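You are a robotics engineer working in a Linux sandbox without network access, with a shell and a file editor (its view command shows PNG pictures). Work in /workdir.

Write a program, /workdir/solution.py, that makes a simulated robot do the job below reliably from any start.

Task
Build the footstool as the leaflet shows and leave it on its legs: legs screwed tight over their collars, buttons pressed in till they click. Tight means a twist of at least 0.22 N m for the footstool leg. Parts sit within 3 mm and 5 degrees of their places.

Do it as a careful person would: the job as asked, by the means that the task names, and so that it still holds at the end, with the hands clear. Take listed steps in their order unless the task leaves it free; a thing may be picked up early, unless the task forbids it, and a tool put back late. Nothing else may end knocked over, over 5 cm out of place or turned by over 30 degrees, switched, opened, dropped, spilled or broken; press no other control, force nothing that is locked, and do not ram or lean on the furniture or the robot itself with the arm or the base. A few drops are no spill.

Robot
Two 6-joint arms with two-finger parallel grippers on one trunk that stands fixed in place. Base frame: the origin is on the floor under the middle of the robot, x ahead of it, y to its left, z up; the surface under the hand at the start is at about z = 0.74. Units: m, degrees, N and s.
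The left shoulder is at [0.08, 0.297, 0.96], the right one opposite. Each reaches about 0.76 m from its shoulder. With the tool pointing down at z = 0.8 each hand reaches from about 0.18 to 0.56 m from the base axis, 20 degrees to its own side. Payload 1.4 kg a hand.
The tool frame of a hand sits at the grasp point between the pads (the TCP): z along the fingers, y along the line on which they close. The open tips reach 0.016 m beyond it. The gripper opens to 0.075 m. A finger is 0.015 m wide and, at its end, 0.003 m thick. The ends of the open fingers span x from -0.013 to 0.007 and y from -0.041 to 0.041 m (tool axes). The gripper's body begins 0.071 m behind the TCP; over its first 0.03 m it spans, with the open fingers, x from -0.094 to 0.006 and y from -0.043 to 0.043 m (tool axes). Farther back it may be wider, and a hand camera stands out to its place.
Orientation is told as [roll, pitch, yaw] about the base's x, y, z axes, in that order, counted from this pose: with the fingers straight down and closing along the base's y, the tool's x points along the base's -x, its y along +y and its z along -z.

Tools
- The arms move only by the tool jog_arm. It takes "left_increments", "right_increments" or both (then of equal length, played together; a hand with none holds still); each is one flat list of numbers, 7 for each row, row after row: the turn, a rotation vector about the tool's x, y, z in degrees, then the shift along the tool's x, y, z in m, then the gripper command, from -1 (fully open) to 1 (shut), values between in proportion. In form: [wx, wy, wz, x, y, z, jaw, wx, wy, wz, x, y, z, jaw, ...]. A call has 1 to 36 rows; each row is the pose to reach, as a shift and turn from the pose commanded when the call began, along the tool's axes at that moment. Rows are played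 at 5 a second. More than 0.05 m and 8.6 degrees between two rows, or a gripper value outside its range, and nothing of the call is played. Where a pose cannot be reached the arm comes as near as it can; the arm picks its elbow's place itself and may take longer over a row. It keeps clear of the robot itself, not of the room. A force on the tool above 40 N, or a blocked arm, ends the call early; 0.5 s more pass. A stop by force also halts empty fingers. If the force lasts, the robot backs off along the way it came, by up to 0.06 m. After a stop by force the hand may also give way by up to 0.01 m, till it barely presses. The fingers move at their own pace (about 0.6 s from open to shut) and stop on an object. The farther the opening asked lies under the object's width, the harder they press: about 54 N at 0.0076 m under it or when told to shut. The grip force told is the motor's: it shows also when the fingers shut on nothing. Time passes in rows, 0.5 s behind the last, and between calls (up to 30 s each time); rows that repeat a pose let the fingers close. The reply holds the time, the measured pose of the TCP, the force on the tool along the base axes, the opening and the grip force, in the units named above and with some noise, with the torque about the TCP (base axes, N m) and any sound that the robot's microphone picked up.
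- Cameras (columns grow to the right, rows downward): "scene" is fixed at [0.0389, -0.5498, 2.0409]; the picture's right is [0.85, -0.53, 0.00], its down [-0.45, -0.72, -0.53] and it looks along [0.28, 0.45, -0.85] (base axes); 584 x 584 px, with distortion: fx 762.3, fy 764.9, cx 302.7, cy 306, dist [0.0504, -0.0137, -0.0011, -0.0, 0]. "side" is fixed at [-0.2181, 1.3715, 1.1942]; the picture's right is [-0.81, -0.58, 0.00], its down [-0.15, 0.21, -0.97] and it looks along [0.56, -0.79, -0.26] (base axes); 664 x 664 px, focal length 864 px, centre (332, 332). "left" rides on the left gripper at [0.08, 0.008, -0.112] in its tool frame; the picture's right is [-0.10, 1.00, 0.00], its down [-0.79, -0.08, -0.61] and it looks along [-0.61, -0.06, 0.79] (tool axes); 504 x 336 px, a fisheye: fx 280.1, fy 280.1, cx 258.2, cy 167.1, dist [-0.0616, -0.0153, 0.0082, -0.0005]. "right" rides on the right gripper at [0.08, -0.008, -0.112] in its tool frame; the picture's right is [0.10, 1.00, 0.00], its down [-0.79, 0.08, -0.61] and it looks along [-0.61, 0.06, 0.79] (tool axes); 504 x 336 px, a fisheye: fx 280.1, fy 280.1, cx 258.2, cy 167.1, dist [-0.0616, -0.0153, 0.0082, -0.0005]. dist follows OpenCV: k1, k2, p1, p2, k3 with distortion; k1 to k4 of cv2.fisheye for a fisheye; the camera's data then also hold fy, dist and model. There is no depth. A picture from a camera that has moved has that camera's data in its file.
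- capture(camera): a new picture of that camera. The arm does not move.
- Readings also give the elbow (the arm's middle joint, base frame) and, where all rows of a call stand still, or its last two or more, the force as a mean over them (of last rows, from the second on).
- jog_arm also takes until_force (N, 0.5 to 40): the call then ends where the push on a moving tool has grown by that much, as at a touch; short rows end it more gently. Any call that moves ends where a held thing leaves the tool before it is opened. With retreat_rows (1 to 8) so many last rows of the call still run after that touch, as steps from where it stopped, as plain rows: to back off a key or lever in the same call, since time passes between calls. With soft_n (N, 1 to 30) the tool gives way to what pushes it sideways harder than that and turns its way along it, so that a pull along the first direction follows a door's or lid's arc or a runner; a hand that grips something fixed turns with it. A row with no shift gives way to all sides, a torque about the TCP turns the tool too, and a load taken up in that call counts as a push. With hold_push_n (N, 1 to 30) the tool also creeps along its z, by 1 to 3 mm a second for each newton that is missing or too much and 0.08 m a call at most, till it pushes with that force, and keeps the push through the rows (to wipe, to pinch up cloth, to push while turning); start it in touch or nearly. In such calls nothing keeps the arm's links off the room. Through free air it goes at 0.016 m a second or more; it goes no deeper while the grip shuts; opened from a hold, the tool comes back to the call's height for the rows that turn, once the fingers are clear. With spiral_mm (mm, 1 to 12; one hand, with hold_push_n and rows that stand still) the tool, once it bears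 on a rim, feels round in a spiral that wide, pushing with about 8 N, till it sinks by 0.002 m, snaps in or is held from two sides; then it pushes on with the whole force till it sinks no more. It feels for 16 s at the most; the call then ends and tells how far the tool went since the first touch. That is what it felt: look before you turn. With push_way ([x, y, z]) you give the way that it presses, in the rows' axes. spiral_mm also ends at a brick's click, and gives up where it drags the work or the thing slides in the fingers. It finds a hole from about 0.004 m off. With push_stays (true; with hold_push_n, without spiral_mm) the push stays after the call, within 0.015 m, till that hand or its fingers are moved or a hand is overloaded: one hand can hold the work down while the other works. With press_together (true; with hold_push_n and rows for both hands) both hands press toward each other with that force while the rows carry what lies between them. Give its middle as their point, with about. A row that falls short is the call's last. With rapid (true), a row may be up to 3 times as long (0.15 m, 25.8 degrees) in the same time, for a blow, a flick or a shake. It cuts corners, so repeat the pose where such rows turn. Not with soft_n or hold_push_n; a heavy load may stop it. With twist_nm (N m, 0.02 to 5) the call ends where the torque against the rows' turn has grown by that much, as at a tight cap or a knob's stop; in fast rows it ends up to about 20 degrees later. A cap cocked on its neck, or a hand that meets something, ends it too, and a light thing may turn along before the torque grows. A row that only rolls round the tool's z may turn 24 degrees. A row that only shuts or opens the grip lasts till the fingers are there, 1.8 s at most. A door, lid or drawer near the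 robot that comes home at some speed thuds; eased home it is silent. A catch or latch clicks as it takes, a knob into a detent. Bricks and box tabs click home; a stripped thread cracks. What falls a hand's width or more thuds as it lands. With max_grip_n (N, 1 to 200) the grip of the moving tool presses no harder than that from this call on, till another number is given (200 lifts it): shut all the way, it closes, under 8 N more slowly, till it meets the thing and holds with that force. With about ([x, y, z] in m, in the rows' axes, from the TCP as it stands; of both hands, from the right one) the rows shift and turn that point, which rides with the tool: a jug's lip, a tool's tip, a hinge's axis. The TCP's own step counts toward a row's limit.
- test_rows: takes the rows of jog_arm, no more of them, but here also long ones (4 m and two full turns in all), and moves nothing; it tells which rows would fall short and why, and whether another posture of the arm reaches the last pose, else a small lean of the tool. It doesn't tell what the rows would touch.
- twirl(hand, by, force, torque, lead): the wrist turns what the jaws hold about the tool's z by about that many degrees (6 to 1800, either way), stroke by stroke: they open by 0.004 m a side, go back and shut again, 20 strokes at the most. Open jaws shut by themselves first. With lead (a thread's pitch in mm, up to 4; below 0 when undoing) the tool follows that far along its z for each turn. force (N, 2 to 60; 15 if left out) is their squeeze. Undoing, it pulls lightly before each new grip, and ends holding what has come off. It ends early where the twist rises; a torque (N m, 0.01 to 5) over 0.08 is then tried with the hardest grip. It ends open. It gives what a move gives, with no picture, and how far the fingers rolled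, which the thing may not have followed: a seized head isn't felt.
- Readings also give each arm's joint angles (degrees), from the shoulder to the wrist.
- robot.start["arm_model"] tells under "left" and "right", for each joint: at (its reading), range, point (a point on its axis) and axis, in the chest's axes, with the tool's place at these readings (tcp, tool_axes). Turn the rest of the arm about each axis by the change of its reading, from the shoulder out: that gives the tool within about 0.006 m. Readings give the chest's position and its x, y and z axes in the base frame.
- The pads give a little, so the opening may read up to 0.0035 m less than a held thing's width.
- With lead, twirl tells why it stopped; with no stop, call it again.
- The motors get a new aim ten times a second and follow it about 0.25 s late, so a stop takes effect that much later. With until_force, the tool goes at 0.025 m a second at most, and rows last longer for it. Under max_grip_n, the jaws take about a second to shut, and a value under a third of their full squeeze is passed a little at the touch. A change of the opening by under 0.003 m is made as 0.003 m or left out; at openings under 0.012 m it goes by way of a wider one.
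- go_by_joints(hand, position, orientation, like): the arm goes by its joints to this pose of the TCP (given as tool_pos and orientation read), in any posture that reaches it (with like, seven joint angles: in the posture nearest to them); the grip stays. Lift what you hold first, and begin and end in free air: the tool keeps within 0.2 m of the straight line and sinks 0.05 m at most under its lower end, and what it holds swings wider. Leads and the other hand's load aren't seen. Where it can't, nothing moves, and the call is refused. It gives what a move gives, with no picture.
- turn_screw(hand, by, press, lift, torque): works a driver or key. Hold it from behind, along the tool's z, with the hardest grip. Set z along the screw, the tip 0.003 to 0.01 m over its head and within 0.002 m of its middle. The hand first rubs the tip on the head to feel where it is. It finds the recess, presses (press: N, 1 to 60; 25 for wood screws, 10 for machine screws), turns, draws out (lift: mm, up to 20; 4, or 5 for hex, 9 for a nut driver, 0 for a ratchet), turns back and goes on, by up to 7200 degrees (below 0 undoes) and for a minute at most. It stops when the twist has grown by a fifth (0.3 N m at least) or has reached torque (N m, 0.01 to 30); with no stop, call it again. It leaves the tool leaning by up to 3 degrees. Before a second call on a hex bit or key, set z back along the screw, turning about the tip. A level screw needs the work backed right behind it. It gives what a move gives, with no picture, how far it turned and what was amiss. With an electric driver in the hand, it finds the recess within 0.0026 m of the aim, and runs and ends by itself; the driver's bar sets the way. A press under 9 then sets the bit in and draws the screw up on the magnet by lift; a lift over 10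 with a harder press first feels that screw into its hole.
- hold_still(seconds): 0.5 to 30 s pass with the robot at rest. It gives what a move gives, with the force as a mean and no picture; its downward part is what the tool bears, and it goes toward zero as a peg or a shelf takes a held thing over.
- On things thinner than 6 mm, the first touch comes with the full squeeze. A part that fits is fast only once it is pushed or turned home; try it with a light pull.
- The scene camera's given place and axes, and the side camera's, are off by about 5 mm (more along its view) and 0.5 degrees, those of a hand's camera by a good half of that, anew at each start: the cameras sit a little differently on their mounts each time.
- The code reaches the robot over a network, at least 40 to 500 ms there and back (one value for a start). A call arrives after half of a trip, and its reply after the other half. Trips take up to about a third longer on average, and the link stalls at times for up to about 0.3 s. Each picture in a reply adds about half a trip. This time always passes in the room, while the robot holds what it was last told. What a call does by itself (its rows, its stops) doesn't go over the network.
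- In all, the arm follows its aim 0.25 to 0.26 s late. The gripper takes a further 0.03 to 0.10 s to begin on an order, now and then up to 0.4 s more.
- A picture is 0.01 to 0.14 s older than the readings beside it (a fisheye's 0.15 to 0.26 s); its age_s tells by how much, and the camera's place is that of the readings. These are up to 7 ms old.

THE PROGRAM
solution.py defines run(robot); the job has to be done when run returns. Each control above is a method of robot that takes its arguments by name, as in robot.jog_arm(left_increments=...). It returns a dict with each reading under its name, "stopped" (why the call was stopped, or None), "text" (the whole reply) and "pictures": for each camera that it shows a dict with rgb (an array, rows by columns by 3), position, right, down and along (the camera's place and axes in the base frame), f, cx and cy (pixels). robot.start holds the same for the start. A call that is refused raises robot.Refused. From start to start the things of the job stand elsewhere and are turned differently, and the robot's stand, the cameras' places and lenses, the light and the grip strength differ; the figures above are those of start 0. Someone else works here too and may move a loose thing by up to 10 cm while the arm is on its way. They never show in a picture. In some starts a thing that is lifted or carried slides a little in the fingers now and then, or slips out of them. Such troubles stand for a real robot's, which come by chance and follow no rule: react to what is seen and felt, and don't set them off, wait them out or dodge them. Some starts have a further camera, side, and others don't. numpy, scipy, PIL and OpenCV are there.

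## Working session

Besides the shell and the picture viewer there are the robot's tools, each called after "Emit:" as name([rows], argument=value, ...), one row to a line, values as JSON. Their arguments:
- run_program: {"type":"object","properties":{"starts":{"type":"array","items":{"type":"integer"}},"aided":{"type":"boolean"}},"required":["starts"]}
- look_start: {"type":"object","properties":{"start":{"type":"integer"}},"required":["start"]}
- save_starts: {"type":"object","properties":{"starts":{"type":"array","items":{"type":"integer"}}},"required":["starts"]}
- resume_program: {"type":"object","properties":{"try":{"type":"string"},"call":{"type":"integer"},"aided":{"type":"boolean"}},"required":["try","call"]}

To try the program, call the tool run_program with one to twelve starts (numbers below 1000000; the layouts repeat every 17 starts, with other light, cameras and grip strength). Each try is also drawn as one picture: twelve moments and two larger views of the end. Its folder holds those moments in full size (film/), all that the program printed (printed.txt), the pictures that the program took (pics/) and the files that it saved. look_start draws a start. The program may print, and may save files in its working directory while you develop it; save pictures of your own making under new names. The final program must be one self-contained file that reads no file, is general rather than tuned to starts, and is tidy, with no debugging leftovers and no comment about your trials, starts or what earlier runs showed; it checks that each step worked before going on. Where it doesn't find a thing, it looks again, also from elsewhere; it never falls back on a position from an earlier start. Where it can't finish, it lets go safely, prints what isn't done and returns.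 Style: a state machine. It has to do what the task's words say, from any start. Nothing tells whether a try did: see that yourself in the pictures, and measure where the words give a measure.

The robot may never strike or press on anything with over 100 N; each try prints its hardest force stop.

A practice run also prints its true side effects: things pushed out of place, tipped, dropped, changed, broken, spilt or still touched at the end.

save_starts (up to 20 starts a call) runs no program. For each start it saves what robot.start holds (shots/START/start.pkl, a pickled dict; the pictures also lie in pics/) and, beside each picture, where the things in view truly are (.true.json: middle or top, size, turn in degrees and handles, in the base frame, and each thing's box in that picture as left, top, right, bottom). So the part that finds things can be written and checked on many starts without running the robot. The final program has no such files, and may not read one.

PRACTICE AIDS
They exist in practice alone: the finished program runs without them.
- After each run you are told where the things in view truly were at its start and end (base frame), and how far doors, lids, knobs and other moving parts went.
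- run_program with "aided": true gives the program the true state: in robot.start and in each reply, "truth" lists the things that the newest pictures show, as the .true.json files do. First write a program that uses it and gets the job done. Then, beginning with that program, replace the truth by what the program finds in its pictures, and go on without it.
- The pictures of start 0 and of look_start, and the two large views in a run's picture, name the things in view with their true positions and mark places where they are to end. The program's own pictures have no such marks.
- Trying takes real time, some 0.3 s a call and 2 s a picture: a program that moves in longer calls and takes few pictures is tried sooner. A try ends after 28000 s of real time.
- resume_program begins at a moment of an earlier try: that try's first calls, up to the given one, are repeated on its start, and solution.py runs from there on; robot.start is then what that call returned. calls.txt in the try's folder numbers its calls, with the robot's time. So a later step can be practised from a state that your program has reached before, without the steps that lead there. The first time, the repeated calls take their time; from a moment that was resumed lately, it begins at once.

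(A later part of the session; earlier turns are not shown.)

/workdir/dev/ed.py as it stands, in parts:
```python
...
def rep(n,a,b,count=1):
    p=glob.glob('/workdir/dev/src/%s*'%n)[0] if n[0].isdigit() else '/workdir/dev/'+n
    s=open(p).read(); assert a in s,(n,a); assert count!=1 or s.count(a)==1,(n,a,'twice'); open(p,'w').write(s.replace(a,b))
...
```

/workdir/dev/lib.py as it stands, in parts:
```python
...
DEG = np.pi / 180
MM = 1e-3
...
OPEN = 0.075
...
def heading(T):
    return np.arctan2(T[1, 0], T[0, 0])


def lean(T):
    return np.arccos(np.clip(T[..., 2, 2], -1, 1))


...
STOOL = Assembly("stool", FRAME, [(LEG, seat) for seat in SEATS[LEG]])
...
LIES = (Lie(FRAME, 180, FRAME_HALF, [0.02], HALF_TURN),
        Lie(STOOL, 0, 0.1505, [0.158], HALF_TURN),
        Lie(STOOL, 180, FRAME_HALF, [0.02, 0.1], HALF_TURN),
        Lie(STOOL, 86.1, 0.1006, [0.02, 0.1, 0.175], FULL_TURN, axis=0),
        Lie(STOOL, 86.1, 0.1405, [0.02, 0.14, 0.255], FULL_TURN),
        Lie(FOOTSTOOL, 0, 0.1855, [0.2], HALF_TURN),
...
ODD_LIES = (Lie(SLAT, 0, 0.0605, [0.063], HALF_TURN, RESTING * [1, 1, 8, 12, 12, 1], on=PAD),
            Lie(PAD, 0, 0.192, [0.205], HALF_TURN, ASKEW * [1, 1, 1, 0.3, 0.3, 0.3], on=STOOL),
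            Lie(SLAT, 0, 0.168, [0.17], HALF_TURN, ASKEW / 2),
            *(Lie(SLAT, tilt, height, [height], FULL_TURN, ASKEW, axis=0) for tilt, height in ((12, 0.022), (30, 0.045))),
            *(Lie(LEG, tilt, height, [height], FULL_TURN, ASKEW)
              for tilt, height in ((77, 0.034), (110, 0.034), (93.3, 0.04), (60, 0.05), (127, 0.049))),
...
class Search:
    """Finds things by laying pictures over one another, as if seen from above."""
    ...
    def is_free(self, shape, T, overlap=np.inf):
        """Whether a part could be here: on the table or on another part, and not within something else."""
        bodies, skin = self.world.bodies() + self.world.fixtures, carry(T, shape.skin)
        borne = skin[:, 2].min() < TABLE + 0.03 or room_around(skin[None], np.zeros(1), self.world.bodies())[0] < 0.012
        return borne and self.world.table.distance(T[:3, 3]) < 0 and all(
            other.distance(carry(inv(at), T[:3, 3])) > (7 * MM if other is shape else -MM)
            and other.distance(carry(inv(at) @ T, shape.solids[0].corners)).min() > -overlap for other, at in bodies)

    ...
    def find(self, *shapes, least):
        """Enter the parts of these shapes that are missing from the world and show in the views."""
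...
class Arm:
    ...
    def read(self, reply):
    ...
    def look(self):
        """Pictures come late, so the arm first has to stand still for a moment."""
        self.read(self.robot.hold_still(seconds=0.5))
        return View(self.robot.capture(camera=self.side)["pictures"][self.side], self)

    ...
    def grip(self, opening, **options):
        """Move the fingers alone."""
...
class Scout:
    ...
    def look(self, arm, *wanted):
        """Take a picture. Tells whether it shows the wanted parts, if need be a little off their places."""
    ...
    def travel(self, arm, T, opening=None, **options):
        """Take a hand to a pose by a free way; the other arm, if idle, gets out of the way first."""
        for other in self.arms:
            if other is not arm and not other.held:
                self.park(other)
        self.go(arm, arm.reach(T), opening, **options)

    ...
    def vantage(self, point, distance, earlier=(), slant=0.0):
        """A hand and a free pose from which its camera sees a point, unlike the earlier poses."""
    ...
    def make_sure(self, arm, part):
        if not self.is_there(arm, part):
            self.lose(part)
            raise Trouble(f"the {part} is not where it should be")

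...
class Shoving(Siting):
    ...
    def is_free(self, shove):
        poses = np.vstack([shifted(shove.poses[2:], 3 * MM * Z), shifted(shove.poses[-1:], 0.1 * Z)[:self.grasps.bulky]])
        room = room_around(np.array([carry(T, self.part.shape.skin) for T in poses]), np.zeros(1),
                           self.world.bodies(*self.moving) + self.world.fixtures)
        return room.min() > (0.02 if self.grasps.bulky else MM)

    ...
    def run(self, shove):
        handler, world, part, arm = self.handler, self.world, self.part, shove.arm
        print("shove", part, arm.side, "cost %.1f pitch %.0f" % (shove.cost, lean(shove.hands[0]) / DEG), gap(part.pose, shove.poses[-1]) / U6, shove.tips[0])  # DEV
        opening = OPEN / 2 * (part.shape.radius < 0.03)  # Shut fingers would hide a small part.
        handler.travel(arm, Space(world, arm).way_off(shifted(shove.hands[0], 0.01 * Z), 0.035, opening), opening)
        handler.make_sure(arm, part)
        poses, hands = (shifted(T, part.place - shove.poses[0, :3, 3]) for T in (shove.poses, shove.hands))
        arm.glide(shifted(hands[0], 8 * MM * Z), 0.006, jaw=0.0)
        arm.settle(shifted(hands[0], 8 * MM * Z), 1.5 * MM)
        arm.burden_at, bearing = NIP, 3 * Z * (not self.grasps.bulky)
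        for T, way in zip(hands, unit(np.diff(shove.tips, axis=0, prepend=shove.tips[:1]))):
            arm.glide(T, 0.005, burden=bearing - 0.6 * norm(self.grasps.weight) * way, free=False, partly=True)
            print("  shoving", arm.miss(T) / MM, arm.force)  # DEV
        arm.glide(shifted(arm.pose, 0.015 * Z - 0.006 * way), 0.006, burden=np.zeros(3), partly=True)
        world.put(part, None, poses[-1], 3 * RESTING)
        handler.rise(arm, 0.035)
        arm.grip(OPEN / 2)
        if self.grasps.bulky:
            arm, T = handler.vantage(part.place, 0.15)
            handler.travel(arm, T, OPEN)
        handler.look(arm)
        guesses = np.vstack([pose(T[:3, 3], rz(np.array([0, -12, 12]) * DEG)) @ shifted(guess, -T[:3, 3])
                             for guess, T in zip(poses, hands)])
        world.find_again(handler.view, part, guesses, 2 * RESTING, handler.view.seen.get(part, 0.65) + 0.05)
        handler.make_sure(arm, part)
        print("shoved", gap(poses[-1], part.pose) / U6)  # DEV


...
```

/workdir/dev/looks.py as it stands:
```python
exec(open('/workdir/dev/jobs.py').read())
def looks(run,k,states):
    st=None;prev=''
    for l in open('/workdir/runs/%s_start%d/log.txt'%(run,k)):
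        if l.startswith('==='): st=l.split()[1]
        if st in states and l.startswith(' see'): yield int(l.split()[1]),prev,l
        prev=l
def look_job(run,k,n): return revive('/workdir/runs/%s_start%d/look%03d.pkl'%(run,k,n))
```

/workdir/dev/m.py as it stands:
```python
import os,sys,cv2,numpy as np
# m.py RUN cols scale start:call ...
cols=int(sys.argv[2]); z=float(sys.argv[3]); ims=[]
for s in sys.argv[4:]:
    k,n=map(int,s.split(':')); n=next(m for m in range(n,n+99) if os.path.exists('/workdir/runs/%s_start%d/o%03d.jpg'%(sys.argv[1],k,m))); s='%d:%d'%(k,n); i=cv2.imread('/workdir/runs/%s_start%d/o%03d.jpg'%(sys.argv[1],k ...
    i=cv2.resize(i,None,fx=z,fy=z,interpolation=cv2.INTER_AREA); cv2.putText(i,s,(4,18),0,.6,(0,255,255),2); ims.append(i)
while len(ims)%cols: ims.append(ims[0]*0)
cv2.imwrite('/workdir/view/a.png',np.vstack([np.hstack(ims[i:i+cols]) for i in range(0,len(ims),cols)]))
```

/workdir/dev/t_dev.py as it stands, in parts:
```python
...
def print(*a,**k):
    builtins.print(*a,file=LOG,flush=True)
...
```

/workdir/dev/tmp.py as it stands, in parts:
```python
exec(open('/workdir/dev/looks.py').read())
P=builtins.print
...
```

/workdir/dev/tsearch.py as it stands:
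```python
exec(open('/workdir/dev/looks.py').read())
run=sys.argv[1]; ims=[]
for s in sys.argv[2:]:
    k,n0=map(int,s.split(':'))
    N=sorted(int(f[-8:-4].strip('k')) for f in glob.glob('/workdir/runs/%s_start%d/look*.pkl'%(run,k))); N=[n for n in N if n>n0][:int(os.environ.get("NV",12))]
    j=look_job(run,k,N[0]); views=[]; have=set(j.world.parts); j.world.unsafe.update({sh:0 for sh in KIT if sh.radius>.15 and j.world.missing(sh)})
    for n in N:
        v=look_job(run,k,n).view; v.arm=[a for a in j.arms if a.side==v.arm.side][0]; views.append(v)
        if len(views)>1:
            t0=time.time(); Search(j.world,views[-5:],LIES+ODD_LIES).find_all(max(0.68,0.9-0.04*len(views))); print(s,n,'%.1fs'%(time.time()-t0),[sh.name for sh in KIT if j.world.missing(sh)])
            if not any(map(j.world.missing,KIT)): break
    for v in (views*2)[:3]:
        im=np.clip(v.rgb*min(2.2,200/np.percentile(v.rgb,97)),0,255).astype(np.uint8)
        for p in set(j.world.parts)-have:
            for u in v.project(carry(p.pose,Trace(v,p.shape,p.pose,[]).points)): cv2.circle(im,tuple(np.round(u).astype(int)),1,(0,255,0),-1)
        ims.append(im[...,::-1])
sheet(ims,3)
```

```bash
cd /workdir/dev; grep -v "nudge" ../runs/037_start81/log.txt | cut -c1-150
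```

```text
=== clear_bench call 80 t 137 cpu 0
shove slat at [0.199, 0.262, 0.746] left cost 4.5 pitch 50 [ 38.59 -11.29  -0.03  -0.02   0.01 -32.4 ] [0.17 0.33 0.75]
STOP ['time: 151.0', "left hand out of reach, approached as far as the arm can: row 28 (row 28: the arm would meet the robot's body; short by 0.003 m 
clear_bench: the left arm was stopped: out of reach
=== clear_bench call 83 t 152 cpu 2
shove slat at [0.199, 0.262, 0.746] left cost 6.4 pitch 50 [ 38.59 -11.29  -0.03  -0.02   0.01 -32.4 ] [0.17 0.33 0.75]
 see 87 l [-2.01  0.7   1.22] 
  shoving [-1.9   0.63 -0.37] [-0.8 -0.4  6.8]
  shoving [ 3.56  0.64 -0.37] [-3.3  0.   4.5]
  shoving [ 2.9   1.27 -0.46] [-3.9 -0.4  4.3]
  shoving [ 5.17  0.96 -0.55] [-4.  -0.1  5.2]
  shoving [ 3.69 -0.07 -0.49] [-4.  -0.1  4.9]
  shoving [ 3.77 -1.13 -0.63] [-2.9  1.2  4.1]
  shoving [ 2.4  -2.36 -0.55] [-3.1  2.5  3.6]
 see 103 l [-0.93  0.17  0.51] 
 see 105 l [-0.1  -0.04  0.05] 
lost sight of the slat at [0.242, 0.254, 0.746]
clear_bench: the slat at [0.242, 0.254, 0.746] is not where it should be
=== clear_bench call 106 t 183 cpu 4
 see 109 l [0.94 0.22 0.56] !rac:0.33/-1
 see 112 l [-0.11  0.34  0.57] 
  find slat tilt 0 [243.43 254.57 745.54] match 0.91
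shove slat at [0.18, -0.003, 0.746] right cost 8.8 pitch 40 [59.31 19.04 -0.18  0.07  0.02 26.45] [ 0.16 -0.04  0.75]
 see 116 r [-0.9   1.31  1.77] !sla:0.02/-1
lost sight of the slat at [0.18, -0.003, 0.746]
clear_bench: the slat at [0.18, -0.003, 0.746] is not where it should be
=== clear_bench call 117 t 207 cpu 7
 see 120 r [ 1.24 -1.38 -1.68] fra:0.99/44 rac:1.00/48
 see 123 r [-0.11 -1.77  0.52] fra:0.94/31 pad:0.99/27
  found again button rack at [0.274, -0.212, 0.749]
 see 128 l [-0.27 -2.46  0.3 ] fra:0.98/37 !but:0.35/-1 !but:0.33/-1 !but:0.55/-1 !col:0.38/-1
 see 132 r [ 1.08  0.93 -0.61] 
  find slat tilt 0 [204.72  72.77 745.5 ] match 0.79
shift slat at [0.241, 0.254, 0.746] left cost 3.0 pitch 10 [0.31 0.53 0.8 ] -169
  found again frame at [0.391, 0.126, 0.753]
 see 136 l [-1.67 -0.3   0.43] 
grasp miss [ 6.37  2.4  -0.84]
grip 0.0391 58.6
lifted [ 3.36 -1.13 33.6   0.05  0.2  -0.09] [ 0.2  0.6 -1.3] 0.0391 0.0391
 see 147 l [ 0.25  0.51 -0.04] sla:1.00/4
seen [ 3.18  1.21 32.91  1.66 -0.45 -2.04]
 see 150 l [-2.68 -1.06 -0.57] pad:0.59/31 sla:1.00/2
put down [ 1.52  1.37  0.88  0.18 -0.04 -0.36] [ 0.2 -0.5  1.1]
 see 157 l [-0.26 -0.71  0.08] 
released [-0.93  0.3  -0.08  0.    0.   -0.06] 
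=== clear_bench call 158 t 286 cpu 16
shove slat at [0.205, 0.073, 0.746] left cost 8.9 pitch 40 [ 14.41 -71.44   0.     0.     0.    14.53] [0.18 0.16 0.75]
 see 162 l [ 0.66 -1.66 -0.21] 
  shoving [-0.43  1.14 -2.26] [-1.   0.6  7.4]
  shoving [ 0.55 -4.42 -2.35] [-1.6  3.2  5.8]
  shoving [ 0.71 -3.58 -0.72] [-2.1  3.7  4.5]
  shoving [ 0.62 -4.19  0.03] [-1.5  3.8  4.4]
  shoving [-1.02 -1.85  0.13] [-2.2  3.9  4.7]
  shoving [-1.76 -1.21  0.35] [-1.3  2.1  3.6]
  shoving [-0.54 -2.82  1.15] [-2.   3.3  3.5]
 see 177 l [-0.36 -0.07  0.21] 
 see 179 l [-0.11 -0.03  0.08] 
shoved [-11.36  11.3    0.77  -0.14   0.18 -13.67]
=== clear_bench call 180 t 322 cpu 19
shove slat at [0.208, 0.014, 0.746] right cost 3.5 pitch 40 [24.46  6.6  -0.1   0.07  0.04 20.25] [ 0.19 -0.06  0.75]
 see 184 r [-0.23 -0.22  1.79] 
lost sight of the slat at [0.208, 0.014, 0.746]
clear_bench: the slat at [0.208, 0.014, 0.746] is not where it should be
=== clear_bench call 185 t 338 cpu 21
 see 188 r [-0.1   0.48 -0.63] 
 see 191 r [-0.45  0.29 -0.26] 
 see 194 r [ 0.37 -0.35 -0.13] 
 see 197 r [0.21 0.27 0.3 ] 
 see 200 r [-0.1  -0.18 -0.08] 
 see 203 r [ 0.15 -0.24 -0.08] 
 see 206 r [-0.2   0.4  -0.12] 
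 see 209 r [ 0.29 -0.59  0.25] rac:0.99/32
  find slat tilt 0 [207.77  14.32 745.5 ] match 0.92
shove slat at [0.208, 0.014, 0.746] right cost 4.8 pitch 40 [24.43  6.71  0.    0.    0.   20.25] [ 0.19 -0.06  0.75]
 see 212 r [-0.16  0.4   0.2 ] 
  shoving [-2.46 -1.97 -1.16] [-0.1 -2.2  6.5]
  shoving [ 6.24 -1.2  -1.35] [-4.1 -1.6  4.9]
  shoving [ 5.47 -0.21 -1.34] [-4.2 -1.6  3.9]
  shoving [ 5.41  0.4  -1.21] [-4.5 -1.5  4.3]
  shoving [ 5.92  0.55 -1.45] [-4.4 -1.6  4.3]
  shoving [ 6.52  1.55 -1.31] [-4.  -1.6  5.2]
  shoving [ 8.32  2.06 -1.5 ] [-5.9 -2.3  3.6]
 see 227 r [0.41 0.08 0.08] 
 see 229 r [ 0.06 -0.02  0.04] 
shoved [ 11.55  -4.84   0.81  -0.1   -0.06 -15.68]
=== clear_bench call 230 t 421 cpu 40
shift slat at [0.243, 0.017, 0.746] left cost 4.7 pitch 10 [0.47 0.51 0.8 ] -169
 see 235 l [-0.11  0.31 -0.18] 
grasp miss [-0.43 -1.15 -0.76]
grip 0.0389 59.0
lifted [-1.14  1.82 30.1   0.63  0.35 -0.05] [ 0.9 -0.5 -2. ] 0.0389 0.0389
 see 242 l [0.35 0.09 0.09] sla:1.00/0
seen [-1.1   2.26 30.2   0.51  0.39  0.43]
  found again pad at [0.399, 0.493, 0.772]
 see 245 l [ 1.56 -0.46 -0.28] sla:1.00/2
put down [ 2.17 -0.31 -0.4   0.13 -1.05 -0.07] [ 0.3 -0.3  0.1]
 see 253 l [ 0.51 -0.57  0.28] 
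released [ 0.56 -0.72 -0.04  0.01  0.   -0.3 ] 
=== clear_bench call 254 t 463 cpu 41
=== collars call 255 t 464 cpu 41
```

```bash
cd /workdir/dev; python m.py 037 3 0.4 81:87 81:103 81:105 81:116 81:179 81:184
```

```text
(no output)
```

View /workdir/view/a.png

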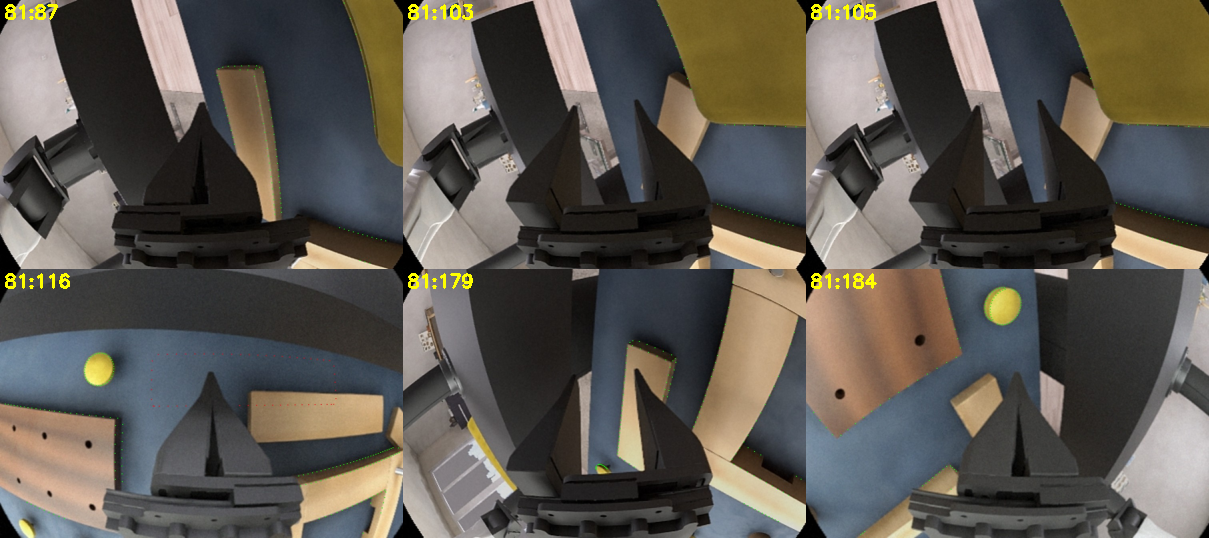

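```bash
cd /workdir/dev; python - <<'E'
from ed import *
rep('72','''        handler.make_sure(arm, part)
        poses, hands =''','''        if not handler.look(arm, part) and part in handler.view.missed:
            handler.make_sure(arm, part)
        poses, hands =''')
rep('72','''        arm.grip(OPEN / 2)
        if self.grasps.bulky:
            arm, T = handler.vantage(part.place, 0.15)
            handler.travel(arm, T, OPEN)
        handler.look(arm)
''','''        arm, T = handler.vantage(part.place, 0.12)
        handler.travel(arm, T, OPEN)
        handler.look(arm)
''')
E
bash build.sh t_dev.py; grep STOP ../runs/037_start81/log.txt | cut -c1-700; sed -n 1,184p src/50_plan.py
```

```text
STOP ['time: 151.0', "left hand out of reach, approached as far as the arm can: row 28 (row 28: the arm would meet the robot's body; short by 0.003 m and 2.0 degrees)", "left joints allow a turn about the tool's z of: [20.0, -220.0]"] [-10.3   39.91  32.01 -20.82   2.79 -90.02] [-11.81  41.34  32.6  -21.64   3.24 -91.96] [ 1.6 -0.4  0.7]


# ---------------------------------------------------------------- keeping clear

# Balls that fill the robot's parts, in mm: x, y, z, radius. A finger's y counts from its inner face.
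FINGER_BALLS = np.array([
    [-5.5, 1.7, -14.4, 1.7], [0, 1.7, -14.4, 1.7], [5.5, 1.7, -14.4, 1.7], [-5, 2.5, -4, 2.5], [3, 2.5, -4, 2.5],
    [11, 2.5, -4, 2.5], [-4, 3.3, 5, 3.3], [7, 3.3, 5, 3.3], [18, 3.3, 5, 3.3], [-3, 4.5, 16, 4.5],
    [11, 4.5, 16, 4.5], [25, 4.5, 16, 4.5], [0, 7, 29, 7], [15, 7, 29, 7], [30, 7, 29, 7],
    [3, 10, 44, 10], [21, 10, 44, 10], [40, 10, 46, 10], [4, 13, 61, 13], [27, 13, 62, 13],
    [50, 13, 63, 13], [70, 10, 66, 10], [87, 7, 69, 7]]) * MM
HAND_BALLS = np.vstack([
    np.c_[grid([8, 44, 80], [-30, 0, 30], [86]), np.full(9, 17)],
    [[44, 0, 120, 38], [44, 0, 166, 42], [-5, 0, 128, 12], [-28, 0, 126, 10], [-50, 0, 124, 10],
     [-70, 0, 122, 12], [-87, 8, 120, 19], [-87, -8, 120, 19]]]) * MM
LINK_BALLS = (
    (1, np.array([[0, 0, z, 50] for z in (70, 135, 200, 264)]) * MM),
    (2, np.array([[x, 0, 60, 42] for x in (20, 65, 110, 155, 200, 245)]) * MM),
    (3, np.array([[62, 0, -74, 40], [40, 0, -30, 35]]) * MM))
LINK_COUNT = sum(len(balls) for _, balls in LINK_BALLS)
PLATFORM = Shape("platform", None, [block([-0.3, 0.169], both(0.45), [0.808, 0.866])], [np.zeros((0, 10))])
PARKED = {side: np.array([70 * sign, -10, 22, -20, 0, 0]) * DEG for side, sign in SIDE.items()}
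SWEEP = np.array([0.5, 0.4, 0.3, 0.2, 0.15, 0.1])
FAR = 0.06


def arm_balls(arm, postures, opening):
    """Middles of the balls that fill the arm, for each posture, and their radii; fingers first."""
    T, places, _, links = chain(arm.side, postures)
    finger = FINGER_BALLS + [0, opening / 2, 0, 0]
    groups = [(T[:, :3, :3], T[:, :3, 3], np.vstack([finger, finger * [1, -1, 1, 1], HAND_BALLS]))]
    groups += [(links[:, j], places[:, j], balls) for j, balls in LINK_BALLS]
    middles = [balls[:, :3] @ R.transpose(0, 2, 1) + p[:, None] for R, p, balls in groups]
    return carry(arm.errors.stand(), np.hstack(middles)), np.concatenate([g[2][:, 3] for g in groups])


def room_around(middles, radii, bodies):
    """For each set of balls, how near it comes to any of the bodies; FAR at most."""
    room = np.full(middles.shape[:2], FAR)
    radii = np.broadcast_to(radii, room.shape)
    low, high = middles.min(1) - radii.max() - FAR, middles.max(1) + radii.max() + FAR
    for shape, T in bodies:
        corners = carry(T, shape.corners)
        least, most = corners.min(0), corners.max(0)
        sets = np.flatnonzero(np.all((low < most) & (high > least), 1))
        if len(sets):
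            apart = np.maximum(least - middles[sets], middles[sets] - most).max(-1) - radii[sets]
            i, j = np.nonzero(apart < room[sets])
            i = sets[i]
            room[i, j] = np.minimum(room[i, j], shape.distance(carry(inv(T), middles[i, j])) - radii[i, j])
    return room.min(1)


def from_segment(points, a, b):
    share = np.clip(np.sum((points - a) * (b - a), -1) / (norm(b - a) ** 2 + 1e-12), 0, 1)
    return norm(points - a - share[..., None] * (b - a))


def ways_off(arm, T):
    """Straight ways by which a hand may leave a pose, the more natural ones first."""
    inward, ahead, back = unit((ROOT[arm.side] - T[:3, 3]) * [1, 1, 0]), T[:3, 0], T[:3, 2]
    return unit(np.array([Z, Z + back, back, Z + inward, back - ahead, back + ahead, 0.2 * Z - ahead,
                          0.3 * Z + X, 0.3 * Z + SIDE[arm.side] * Y]))


class Space:
    """The room that one arm has, with everything else standing still."""

    def __init__(self, world, arm, but=(), alone=False):
        self.arm, self.other, self.burden = arm, None, (arm.burden, arm.burden_at)
        self.bodies = world.bodies(*but, *(part for item in (arm, *but) for part in world.family(item)))
        # The robot keeps off its platform going by the arm's readings, so to the arm that seems to lie elsewhere too.
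        near = pose([0.22, 0.2 * SIDE[arm.side], 0.78])
        truly = arm.hand_at(inverse(arm.side, near) + arm.errors.values[Errors.ZERO])
        self.bodies += [*world.fixtures, *world.unsafe.values(), (PLATFORM, pose(carry(truly - near, 0.06 * Z)))]
        if not alone:
            other = next(a for a in world.arms if a is not arm)
            self.other = arm_balls(other, other.posture[None], other.opening)
        self.load = np.vstack([np.zeros((0, 3))] + [carry(inv(arm.pose) @ part.pose, part.shape.skin)
                                                    for part in world.family(arm)])
        # The pad is carried nearly level, or its weight turns it in the fingers.
        self.up = arm.held.local[:3, 2] if arm.held and arm.held.shape is PAD else None

    def room(self, postures, opening, load=True):
        """How near the arm, and what it carries, comes to anything in each posture."""
        reached = self.arm.room(postures, *self.burden * load) > 1.5 * DEG
        if load and self.up is not None:
            tilts = np.arccos(self.arm.hand_at(np.vstack([postures, self.arm.posture]))[:, 2, :3] @ (0.9999 * self.up))
            reached &= tilts[:-1] < max(tilts[-1], 20 * DEG) + 4 * DEG
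        room = np.full(len(postures), -1.0)
        if reached.any():
            middles, radii = arm_balls(self.arm, postures[reached], opening)
            apart = middles[..., 2] - TABLE
            if load and len(self.load):
                T = self.arm.hand_at(postures[reached])
                points = self.load @ T[:, :3, :3].transpose(0, 2, 1) + T[:, None, :3, 3]
                own = [(cdist(a, b[-LINK_COUNT:]) - radii[-LINK_COUNT:]).min(1) for a, b in zip(points, middles)]
                apart = np.hstack([np.minimum(points[..., 2] - TABLE, np.add(own, 0.017)), apart])
                middles, radii = np.hstack([points, middles]), np.r_[np.zeros(len(self.load)), radii]
            for end in (ROOT[self.arm.side] - 0.09 * Z, middles[:, 3 - LINK_COUNT, None]):
                own = from_segment(middles[:, :-LINK_COUNT], ROOT[self.arm.side], end) - 0.06
                apart[:, :-LINK_COUNT] = np.minimum(apart[:, :-LINK_COUNT], own)
            if self.other:
                between = cdist(middles.reshape(-1, 3), self.other[0][0]) - self.other[1] - 0.015
                apart = np.minimum(apart, between.min(1).reshape(apart.shape))
            room[reached] = np.minimum(room_around(middles, radii, self.bodies), (apart - radii).min(1))
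        return room

    def way_off(self, T, by, opening):
        """The pose this far from a given one whose straight way leaves the most room."""
        ways = by * ways_off(self.arm, T)
        rooms = [self.room(self.arm.reach(shifted(T, np.linspace(0.2, 1, 5)[:, None] * way)), opening) for way in ways]
        costs = 0.7 * MM * np.arange(len(ways)) + 2 * MM * huddled(self.arm, shifted(T, ways), opening)
        best = np.argmax([room.min() + 0.2 * room.mean() for room in rooms] - costs)
        if rooms[best].min() > -1:
            return shifted(T, ways[best])
        return self.way_off(T, by / 2, opening) if by > 0.015 else T

    def snag(self, a, b, opening, caution):
        """Where the way by the joints fails to keep its distance, if anywhere; less is asked near an end that has less."""
        postures = np.linspace(a, b, int(np.abs(b - a) @ SWEEP / 0.02) + 3)
        places, room = forward(self.arm.side, postures)[:, :3, 3], self.room(postures, opening)
        asked = (room[[0, -1]] - 3 * MM + 0.15 * cdist(places, places[[0, -1]])).min(1)
        spare = room - np.minimum(asked, caution * np.minimum(asked, 0.022))
        return postures[spare.argmin()] if spare.min() < 0 else None

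    def leads(self, posture, opening):
        """Postures by way of which the arm may get clear from this one."""
        arm, T = self.arm, self.arm.hand_at(posture)
        leads = np.vstack([arm.reach(shifted(T, by * ways_off(arm, T))) for by in (0.04, 0.08, 0.13)]
                          + [posture - np.eye(6)[1] * raised * DEG for raised in (12, 24, 40)])
        return leads[self.room(leads, opening) > np.clip(0.7 * self.room(posture[None], opening), 0, 0.022)]

    def waypoints(self, start, goal, opening, dice):
        """Free postures round about the straight way and above it."""
        arm, count = self.arm, 600
        shares = dice.choice([0, 0, 0.25, 0.5, 0.75, 1, 1], (count, 6))
        nodes = start + np.where(dice.random((count, 6)) < 0.7, shares[:, :1], shares) * (goal - start)
        nodes[::5, 1:] += dice.random((count // 5, 1)) * (PARKED[arm.side] - nodes[::5])[:, 1:]
        nodes += dice.uniform(0.1, 1.2, (count, 1)) * dice.normal([0, -14, -15, 0, 0, 0], [20, 20, 20, 25, 10, 20], (count, 6)) * DEG
        if len(self.load):
            T = arm.hand_at(nodes)
            if self.up is not None:
                T[:, :3, :3] = Rotation.from_rotvec(cross(T[:, :3, :3] @ self.up, 0.9 * Z)).as_matrix() @ T[:, :3, :3]
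            lowest = (T[:, 2, :3] @ self.load.T).min(1) + T[:, 2, 3]
            nodes = arm.reach(shifted(T, np.maximum(TABLE + dice.uniform(0.04, 0.11, count) - lowest, 0)[:, None] * Z))
        return nodes[self.room(nodes, opening) > 0.026][:130]

    def route(self, start, goal, opening):
        """Postures that lead to the goal without touching anything, with narrower margins if need be."""
        zero = self.arm.errors.values[Errors.ZERO]
        start = np.clip(start, JOINT_LOW + zero + 4 * DEG, JOINT_HIGH + zero - 2 * DEG)
        if self.snag(start, goal, opening, 1) is None:
            return [goal]
        dice = np.random.default_rng(0)
        ends = np.vstack([start, goal, self.leads(start, opening), self.leads(goal, opening)])
        for caution in (1, 0.5):
            way = self.shortest(np.vstack([ends, self.waypoints(start, goal, opening, dice)]), opening, caution)
            if way:
                return way
        raise Trouble(f"the {self.arm.side} arm finds no free way")

    def shortest(self, nodes, opening, caution):
        """A free way from the first posture to the second by the others. Legs that pass near a snag are shunned."""
        places, points = forward(self.arm.side, nodes)[:, :3, 3] * [1, 1, 1.6], nodes * SWEEP
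        lengths = cdist(places, places) + 0.12 * cdist(nodes, nodes) + 0.03
        untested = np.ones(lengths.shape, bool)
        for _ in range(200):
            before = dijkstra(lengths, indices=0, return_predecessors=True)[1]
            way = [1]
            while way[0] > 0:
                way.insert(0, before[way[0]])
            if way[0] < 0:
                break
            for a, b in zip(way, way[1:]):
                snag = self.snag(nodes[a], nodes[b], opening, caution) if untested[a, b] else None
                untested[a, b] = False
                if snag is not None:
                    lengths[a, b] = lengths[b, a] = np.inf
                    lengths += 0.3 * untested * np.exp(-(from_segment(snag * SWEEP, points, points[:, None]) / 0.07) ** 2)
                    break
            else:
                return list(nodes[way[1:]])
        return None
```

```bash
cd /workdir/runs; for d in 029_* 030_* 031_* 034_* 035_*; do [ -f $d/log.txt ] || continue; n=$(grep -c "^[a-z_]*: .*left the tool" $d/log.txt); [ $n -gt 0 ] && echo "$d $(grep -A3 "^[a-z_]*: .*left the tool" $d/log.txt | grep '^lost sight' | sed 's/lost sight of the //;s/ at / /;s/, /,/g' | tr '\n' ' ') | $(tail -1 $d/log.txt | cut -c1-40)"; done; ls -d 029_* 030_* 031_* 034_* 035_* | wc -l
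```

```text
030_start17 collar [0.302,0.418,0.771]  | Not done: screwing the legs on, standing
030_start22 slat [0.259,0.474,0.839] pad [0.423,0.486,0.946]  | Not done: fitting the pad, pressing the 
030_start24 stool [0.514,0.242,0.972]  | Not done: pressing the buttons in
030_start29 stool [0.45,0.175,0.916]  | Not done: standing the stool up, laying 
031_start20 stool [0.36,0.048,0.858]  | The footstool is built.
031_start30 leg [0.398,0.095,0.885]  | Not done: pressing the buttons in
031_start32 stool [0.466,-0.015,0.907]  | Not done: standing the stool up, laying 
031_start39 button [0.352,0.316,0.76]  | Not done: pressing the buttons in
031_start46 button [0.506,0.021,0.79] slat [0.479,0.144,0.857] collar [0.536,0.124,0.83]  | Not done: pressing the buttons in
034_start35 slat [0.442,0.5,0.873]  | Not done: laying the slats in, fitting t
034_start41 collar [0.502,-0.111,0.778]  | === buttons call 1531 t 2869 cpu 128
034_start57 stool [0.373,-0.066,0.868]  | Not done: standing the stool up, laying 
034_start59 leg [0.5,-0.112,0.875] stool [0.494,0.134,0.988]  | === turn_over call 1373 t 2500 cpu 244
035_start68 collar [0.614,0.11,0.788]  | The footstool is built.
035_start76 collar [0.338,0.073,0.779]  | Not done: fitting the pad, pressing the 
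035_start83 collar [0.357,0.218,0.782] button [0.363,0.355,0.782]  | Not done: 1 of the buttons did not click
49
```

```bash
cd /workdir/dev; cat src/10_view.py | sed -n 1,155p; grep -n "def eyelet" -A32 src/25_trace.py
```

```text
# ---------------------------------------------------------------- pictures

class View:
    """A picture of a hand's fisheye camera, with the posture in which it was taken."""

    def __init__(self, picture, arm):
        self.rgb = np.asarray(picture["rgb"])[..., :3].astype(np.uint8)
        self.focal = np.array([picture["f"], picture.get("fy", picture["f"])], float)
        self.centre = np.array([picture["cx"], picture["cy"]], float)
        self.bulge = np.r_[np.array(picture["dist"], float)[3::-1], 1.0]
        self.arm, self.seen, self.missed = arm, {}, set()
        self.posture = (arm.q.copy(), arm.slack.copy(), arm.load_torques())
        self.opening = arm.opening
        self.smooth = cv2.GaussianBlur(np.float32(self.rgb), (0, 0), 0.7)
        self.locate()
        self.mask_gripper(3 if arm.errors.values[Errors.MOUNT].any() else 12)
        level = np.log(self.smooth + 4)
        grey = level[cv2.erode(self.gripper, disc(25)) > 0]
        grey = grey[grey[:, 1] >= np.median(grey[:, 1])]
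        arm.greys.append(np.median(grey - grey[:, 1:2], 0))
        self.colours = colour_maps(level, np.median(arm.greys[-12:], 0))

    def locate(self):
        self.pose, self.effects = self.arm.errors.camera(*self.posture)
        self.palm = carry(self.pose @ inv(self.arm.errors.drawn_mount), 0.07 * Z)  # What is near it lies in shadow.

    def mask_gripper(self, margin):
        mask = np.zeros(self.rgb.shape[:2], np.uint8)
        to_camera = inv(self.arm.errors.mount())
        for finger, corners in GRIPPER_PATCHES:
            points = on_gripper(self.arm.side, self.opening, finger, corners, 0.008, closed=True)
            cv2.fillPoly(mask, [np.round(self.lens(carry(to_camera, points))).astype(np.int32)], 1)
        self.gripper = cv2.dilate(mask, disc(2 * margin + 1))

    def shows(self, colour, pixels):
        return sample(self.colours[colour], pixels) / np.float32(255)

    def free(self, pixels, margin=3):
        """Whether these pixels are in the picture and not behind the gripper."""
        return self.inside(pixels, margin) & (sample(self.gripper, pixels, cv2.INTER_NEAREST) == 0)

    def lens(self, P):
        """Pixels of points given in the camera's frame."""
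        r = np.hypot(P[..., 0], P[..., 1]) + 1e-12
        angle = np.minimum(np.arctan2(r, P[..., 2]), 1.5)
        scale = angle * np.polyval(self.bulge, angle ** 2) / r
        return P[..., :2] * scale[..., None] * self.focal + self.centre

    def project(self, P):
        return self.lens((np.asarray(P) - self.pose[:3, 3]) @ self.pose[:3, :3])

    def slopes(self, P, origin):
        """Pixels of points, and how they move under a twist of the points about an origin."""
        U = self.project(P[:, None] + 1e-6 * np.eye(4, 3, -1))
        G = (U[:, 1:] - U[:, :1]).transpose(0, 2, 1) / 1e-6
        return U[:, 0], np.concatenate([G, cross((P - origin)[:, None], G)], -1)

    def rays(self, pixels):
        d = (np.asarray(pixels, float) - self.centre) / self.focal
        r = norm(d) + 1e-12
        angle = r
        for _ in range(8):
            angle = r / np.polyval(self.bulge, angle ** 2)
        rays = np.concatenate([d * (np.sin(angle) / r)[..., None], np.cos(angle)[..., None]], -1)
        return rays @ self.pose[:3, :3].T

    def on_level(self, pixels, z):
        rays = self.rays(pixels)
        reach = (z - self.pose[2, 3]) / np.minimum(rays[..., 2], -1e-3)
        return self.pose[:3, 3] + rays * reach[..., None]

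    def inside(self, pixels, margin=3):
        rows, columns = self.rgb.shape[:2]
        u, v = pixels[..., 0], pixels[..., 1]
        return ((u > margin) & (u < columns - 1 - margin) & (v > margin) & (v < rows - 1 - margin)
                & (norm((pixels - self.centre) / self.focal) < 0.93 - margin / self.focal[0]))


def sample(image, pixels, method=cv2.INTER_LINEAR):
    shape = pixels.shape[:-1]
    if not pixels.size:
        return np.zeros(shape + image.shape[2:], image.dtype)
    where = pixels.reshape(-1, shape[-1] if shape else 1, 2).astype(np.float32)
    return cv2.remap(image, where, None, method, borderMode=cv2.BORDER_REPLICATE).reshape(shape + image.shape[2:])


def ramp(value, zero, one):
    return np.clip((value - zero) / (one - zero), 0, 1)


def colour_maps(level, grey):
    """How much each pixel looks like each of the parts' materials, from 0 to 255."""
    r, g, b = (level - grey).transpose(2, 0, 1)
    green = 2 * g - r - b
    warm = np.maximum(ramp(r - b, -0.03, 0.2) * ramp(r - g, -0.2, -0.1), ramp(level[..., 0], 5.28, 5.4))
    maps = {"warm": warm,
            "table": (1 - warm) * ramp(b - r, 0.08, 0.2) * ramp(b - g, 0, 0.08),
            "walnut": warm * ramp(green, 0.04, -0.02),
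            "wood": warm * ramp(green, -0.06, 0.02) * ramp(green, 0.42, 0.3),
            "brass": warm * ramp(green, 0.15, 0.28) * ramp(green, 0.75, 0.6),
            "yellow": warm * ramp(green, 0.35, 0.6)}
    return {name: np.uint8(255 * share) for name, share in maps.items()}


def disc(size):
    return cv2.getStructuringElement(cv2.MORPH_ELLIPSE, (size, size))


def patches(mask, least, most):
    """The connected patches of a mask that keep off its rim: window, own mask, area."""
    count, labels, stats, _ = cv2.connectedComponentsWithStats(mask.astype(np.uint8))
    for i in range(1, count):
        x, y, w, h, area = stats[i]
        if (least <= area <= most and x >= 4 and y >= 4
                and x + w <= mask.shape[1] - 4 and y + h <= mask.shape[0] - 4):
            window = np.s_[y - 4:y + h + 4, x - 4:x + w + 4]
            yield window, (labels[window] == i).astype(np.uint8), area


def centroid(window, weights):
    v, u = np.mgrid[window]
    return np.array([np.sum(weights * u), np.sum(weights * v)]) / weights.sum()


def dark_dots(rgb):
    """Middles of small dark spots in warm-coloured surfaces: the holes of the parts."""
    rgb = np.float32(rgb)
    red = cv2.GaussianBlur(rgb[..., 0], (0, 0), 0.5)
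    depth = 1 - (red + 4) / (cv2.morphologyEx(red, cv2.MORPH_CLOSE, disc(17)) + 4)
    found = []
    for window, own, area in patches(depth > 0.3, 4, 260):
        h, w = np.array(own.shape) - 8
        if max(w, h) > 3 * min(w, h) or area < 0.5 * w * h or depth[window][own > 0].max() < 0.42:
            continue
        near = cv2.dilate(own, np.ones((3, 3)))
        ring = cv2.dilate(own, disc(7)) > near
        r, _, b = rgb[window][ring].T
        if np.percentile((r - b) / (r + b + 8), 10) > 0.03 and np.mean(depth[window][ring] > 0.3) < 0.05:
            found.append(centroid(window, np.clip(depth[window] - 0.15, 0, 0.5) * near))
    return np.array(found).reshape(-1, 2)


def yellow_ovals(rgb):
    """Middles of whole yellow ovals: the heads of the buttons."""
    r, g, b = rgb.transpose(2, 0, 1)
    mask = ((g - b - 0.5 * np.abs(r - g)) / (g + 10) > 0.3) & (g > 40)
    found = []
    for window, own, _ in patches(mask, 60, 3000):
        outline = max(cv2.findContours(own, cv2.RETR_EXTERNAL, cv2.CHAIN_APPROX_NONE)[0], key=len)
        width, length = cv2.fitEllipse(outline)[1]
        if abs(cv2.contourArea(outline) / (np.pi * width * length / 4 + 1e-9) - 1) < 0.04:
            found.append(centroid(window, own))
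    return np.array(found).reshape(-1, 2)
21:def eyelet(view, T, hole):
22-    """Looks for the metal ring of a hole in the pad, by its lack of colour. Gives how far it lies from where
23-    it is expected, if it shows in full, and whether the hole is plainly covered."""
24-    sight, pixels = carry(inv(T), view.pose[:3, 3]) - hole, view.project(carry(T, hole + PATCH))
25-    free, out = view.free(pixels), norm(PATCH)
26-    if sight[2] / norm(sight) ** 2 < 1.3 or unit(sight)[2] < 0.25 or free.mean() < 0.3:
27-        return None, False
28-    red, _, blue = sample(view.smooth, pixels).transpose(2, 0, 1)
29-    colour = (red - blue) / (red + 10)
30-    bare = np.float32(np.where(free, ramp(colour / max(0.2, np.percentile(colour[free], 70)), 0.8, 0.4), 1))
31-    core, around = (cv2.filter2D(bare, -1, np.float32(mask / mask.sum())[15:-15, 15:-15])
32-                    for mask in (out < 3 * MM, np.abs(out - 8 * MM) < MM))
33-    merit = np.where(out < 0.017, core - 10 * around, -1)
34-    if merit.max() < 0.5:
35-        return None, core[out < 6 * MM].max() < 0.25
36-    own = bare * (norm(PATCH - PATCH.reshape(-1, 3)[merit.argmax()]) < 7.5 * MM)
37-    return np.tensordot(own, PATCH, 2) / own.sum(), False
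38-
39-
40-class Trace:
41-    """The outline that a shape should show at a pose, and how it must move to match the picture."""
42-
43-    NOISE = 0.55
44-
45-    def __init__(self, view, shape, T, others):
46-        self.view, self.shape, self.start, self.others = view, shape, T, others
47-        self.twist, self.swell = np.zeros(6), 0.0
48-        self.match = self.foreign = self.bare = 0.0
49-        self.draw()
50-
51-    def draw(self):
52-        """Work out the visible outline at the pose reached so far."""
53-        view, T = self.view, moved(self.start, self.twist)
```

```bash
cd /workdir/dev; cat from_state.py; for s in 031_start32 034_start57 034_start59 030_start29; do echo "-- $s"; awk '/left the tool/ && /^turn_over/{p=1} p' ../runs/$s/log.txt | grep -E '^(===|shift|turn_over|  find|recover)' | cut -c1-110 | head -9; done
```

```text
# dry run from a saved state: from_state.py RUN UNTIL k:call...
import sys; args=sys.argv[1:]
exec(open('/workdir/dev/fake.py').read().split("if __name__")[0])
def checkpoint(job,state):
    CFG['n']+=1
    if state==args[1] or CFG['n']>12: raise Halt
for a in args[2:]:
    k,n=a.split(':'); builtins.print(a)
    j,st=load(glob.glob('/workdir/runs/%s_start%s/state_%s_*'%(args[0],k,n))[0]); CFG.update(t=0,ex=[],h=[],n=0,w=.03); OUT.clear()
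    for a in j.arms: a.robot=types.SimpleNamespace(Refused=FloatingPointError)
    try: j.run(st)
    except Halt: pass
    builtins.print('\n'.join(OUT))
-- 031_start32
turn_over: the left arm was stopped: stopped in row 10 (left hand): the held thing left the tool; the commande
=== turn_over call 903 t 1524 cpu 65
turn_over: no further stool is to be seen
=== turn_over call 996 t 2062 cpu 436
turn_over: no further stool is to be seen
=== turn_over call 1038 t 2313 cpu 612
turn_over: no further stool is to be seen
=== turn_over call 1080 t 2559 cpu 783
turn_over: no further stool is to be seen
-- 034_start57
turn_over: the left arm was stopped: stopped in row 8 (left hand): the held thing left the tool; the commanded
=== turn_over call 722 t 1211 cpu 52
  find stool tilt 179 [380.19 -23.61 752.46] match 0.91
shift stool at [0.38, -0.024, 0.752] left cost 12.1 pitch 165 [ 0.39 -0.15  0.84] 7
turn_over: something lies in the way of the stool at [0.401, -0.186, 0.855]
=== turn_over call 756 t 1286 cpu 60
turn_over: there is no room to turn the stool over
=== turn_over call 786 t 1342 cpu 64
turn_over: there is no room to turn the stool over
-- 034_start59
-- 030_start29
turn_over: the left arm was stopped: stopped in row 17 (left hand): the held thing left the tool; the commande
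=== turn_over call 858 t 1528 cpu 87
turn_over: no further stool is to be seen
=== turn_over call 926 t 1990 cpu 416
turn_over: no further stool is to be seen
=== turn_over call 957 t 2202 cpu 570
turn_over: no further stool is to be seen
=== turn_over call 993 t 2457 cpu 758
turn_over: no further stool is to be seen
```

```bash
cd /workdir/dev; (timeout 100 env NV=8 python tsearch.py 031 32:903 2>&1 | tail -3; cp ../view/a.png ../view/b.png) & (sleep 1; timeout 100 python from_state.py 034 slats 57:786 2>&1 | cut -c1-130) ; wait; timeout 60 env NV=8 python tsearch.py 030 29:858 2>&1 | tail -3
```

```text
57:786
shift stool at [0.386, -0.022, 0.753] left cost 6.3 pitch 165 [0.37 0.02 0.75] 60
shift stool at [0.368, 0.018, 0.753] left cost 3.8 pitch 170 [ 0.39 -0.03  0.84] 15
shift stool at [0.392, -0.03, 0.841] right cost 18.2 pitch 20 [ 0.44 -0.03  0.89] 105
rest 12.257674876632823 [1.81 1.22 1.22 8.  ]
32:903 926 9.1s ['stool']
32:903 929 13.2s ['stool']
32:903 932 12.9s ['stool']
  find stool tilt 176 [438.16 140.68 758.65] match 0.88
29:858 864 10.1s []
```

```bash
cd /workdir/dev; grep -n "^ see" ../runs/031_start32/log.txt | awk '$3>880 && $3<940 {printf "%s ",$3}'; echo; awk '/^=== turn_over/{p=1} p' ../runs/031_start32/log.txt | head -24 | cut -c1-150; python m.py 031 3 0.4 32:906 32:909 32:912 32:916 32:920 32:926 2>&1 | tail -1
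```

```text
891 895 908 912 916 920 923 926 929 932 935 938 
=== turn_over call 864 t 1438 cpu 47
shift stool at [0.384, 0.163, 0.752] left cost 2.9 pitch 170 [ 0.44 -0.01  0.84] 23
 see 867 l [-0.08  0.39  0.1 ] 
  nudge [  0.29  -1.46 -28.35]
grasp miss [-0.04 -1.03  0.08]
grip 0.0399 58.4
lifted [-4.79  0.94 29.47  0.69  1.5  -0.11] [  0.4  -0.2 -12.1] 0.0399 0.0399
 see 874 l [ 0.06 -0.11 -0.03] sto:0.98/0
seen [-5.12  0.27 28.51  0.07  1.15  0.08]
 see 878 l [ 0.03 -0.04  0.4 ] sto:0.99/1
put down [ 2.32 -2.83  0.6  -0.6  -0.99 -0.35] [ 0.5  0.3 -7.7]
let down 13 [ 2.19 -1.02 -1.02  1.1   0.46  0.66] [-0.1  0.2  2. ]
 see 891 l [-0.1  -0.28  0.09] 
released [ 0.29  1.82 -0.07 -0.24 -0.04  0.64] 
=== turn_over call 892 t 1492 cpu 51
shift stool at [0.443, -0.007, 0.841] left cost 10.4 pitch 90 [0.49 0.16 0.89] 23
 see 895 l [ 0.17 -0.   -0.66] 
  nudge [  2.11  -6.77 -22.29]
  nudge [  1.14  -1.77 -20.69]
  nudge [  0.87   0.44 -20.71]
grasp miss [ 0.6   1.04 -0.34]
grip 0.0248 57.8
  eased [ 46.38  53.1  -62.62]
STOP ['time: 1523.2', "left joints allow a turn about the tool's z of: [180.0, -50.0]", 'stopped in row 10 (left hand): the held thing left the tool; 
```

```bash
cd /workdir/dev; python m.py 031 3 0.4 32:895 32:908 32:912 32:916 32:920 32:923
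```

```text
(no output)
```

View /workdir/view/a.png

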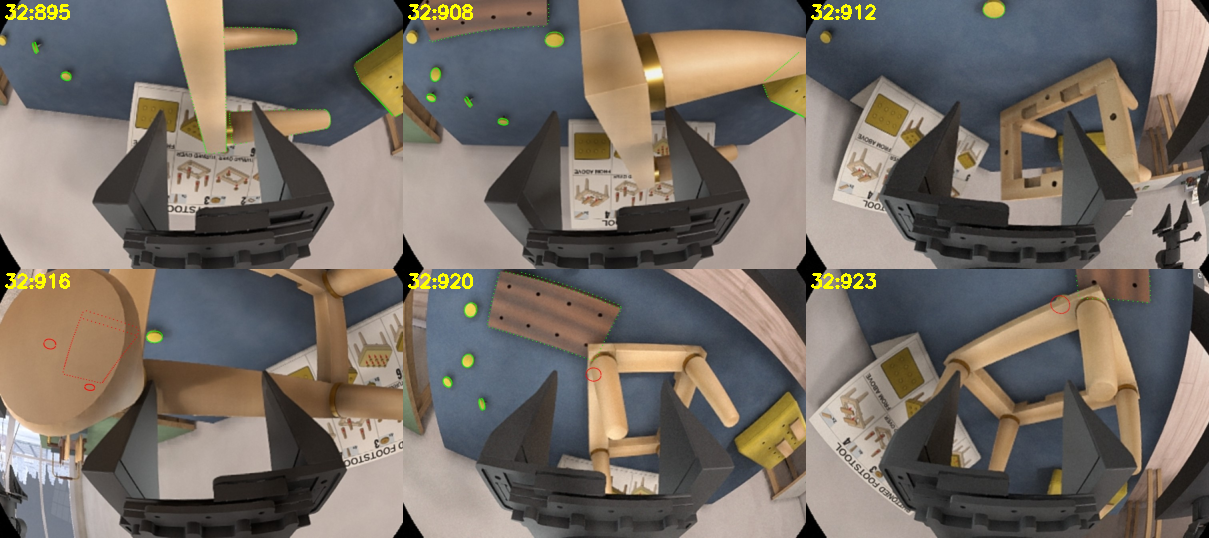

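```bash
cd /workdir/dev; cat > tmp2.py <<'E'
exec(open('/workdir/dev/looks.py').read())
_c=Search.confirm
def confirm(s,shape,T,spread):
    m,T2=_c(s,shape,T,spread)
    if shape is STOOL and m>.35: print('   conf',T[:3,3]/MM,'%.0f %.0f'%(lean(T)/DEG,heading(T)/DEG),'-> %.2f'%m,T2[:3,3]/MM,'%.0f %.0f'%(lean(T2)/DEG,heading(T2)/DEG),s.is_free(shape,T2,2.5*MM+spread[2]))
    return m,T2
Search.confirm=confirm
j=look_job('031',32,920); j.world.unsafe[STOOL]=0; views=[]
for n in (920,923,926,929,932):
    v=look_job('031',32,n).view; v.arm=[a for a in j.arms if a.side==v.arm.side][0]; views.append(v)
print(Search(j.world,views,LIES+ODD_LIES).find(STOOL,least=.68))
E
python tmp2.py; grep -o "footstool frame[^;]*;" ../runs/031_start32/*.txt | tail -2; ls ../runs/031_start32 | grep -v "^look\|^o[0-9]\|^state"
```

```text
   conf [512.  -60.  840.6] 86 24 -> 0.38 [512.  -60.  840.6] 86 24 True
   conf [368.  -15.  880.5] 86 -160 -> 0.42 [365.06  -7.34 880.47] 86 -159 True
   conf [353.79 -12.01 880.33] 91 26 -> 0.43 [353.79 -12.01 880.33] 91 26 True
   conf [360.27 -18.9  886.  ] 90 116 -> 0.38 [360.27 -18.9  886.  ] 90 116 True
   conf [369.89 -19.   888.61] 86 149 -> 0.35 [369.89 -19.   888.61] 86 149 True
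   conf [376.88 -12.24 893.1 ] 83 176 -> 0.37 [376.88 -12.24 893.1 ] 83 176 True
   conf [376.83  -2.46 891.91] 81 -158 -> 0.49 [383.47 -14.32 890.11] 81 -136 True
   conf [369.95   4.48 892.97] 83 -132 -> 0.41 [369.95   4.48 892.97] 83 -132 True
   conf [360.22   4.33 888.64] 86 -105 -> 0.53 [374.37 -12.47 883.49] 85 -105 True
   conf [340.17 -17.65 880.8 ] 97 23 -> 0.36 [340.17 -17.65 880.8 ] 97 23 True
   conf [354.3  -33.3  892.89] 94 86 -> 0.36 [354.3  -33.3  892.89] 94 86 True
   conf [392.41 -18.67 907.4 ] 78 168 -> 0.35 [392.41 -18.67 907.4 ] 78 168 True
   conf [392.17   3.89 904.73] 75 -158 -> 0.43 [392.17   3.89 904.73] 75 -158 True
   conf [354.09  19.13 896.95] 87 -87 -> 0.41 [354.09  19.13 896.95] 87 -87 True
   conf [503.41 -63.56 852.43] 86 24 -> 0.39 [503.41 -63.56 852.43] 86 24 True
   conf [508.5  -68.45 848.73] 90 24 -> 0.38 [508.5  -68.45 848.73] 90 24 True
   conf [515.33 -68.05 840.52] 91 24 -> 0.37 [515.33 -68.05 840.52] 91 24 True
   conf [520.59 -56.44 852.4 ] 86 24 -> 0.37 [520.59 -56.44 852.4 ] 86 24 True
   conf [515.62 -51.26 856.2 ] 83 24 -> 0.45 [518.39 -53.76 851.8 ] 83 21 True
   conf [508.44 -51.4  852.79] 81 24 -> 0.45 [508.44 -51.4  852.79] 81 24 True
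   conf [503.26 -56.38 856.27] 82 24 -> 0.40 [503.26 -56.38 856.27] 82 24 True
   conf [531.31 -68.   858.14] 94 25 -> 0.35 [531.31 -68.   858.14] 94 25 True
   conf [532.11 -51.67 865.43] 86 24 -> 0.36 [532.11 -51.67 865.43] 86 24 True
   conf [520.64 -39.15 874.03] 79 23 -> 0.48 [520.79 -42.33 874.59] 79 21 True
   conf [503.64 -39.81 866.58] 75 24 -> 0.49 [506.06 -39.25 861.57] 72 21 True
   conf [491.13 -51.36 874.2 ] 78 25 -> 0.40 [491.13 -51.36 874.2 ] 78 25 True
[]
calls.txt
film
film.png
log.txt
pics
printed.txt
solution.py
```

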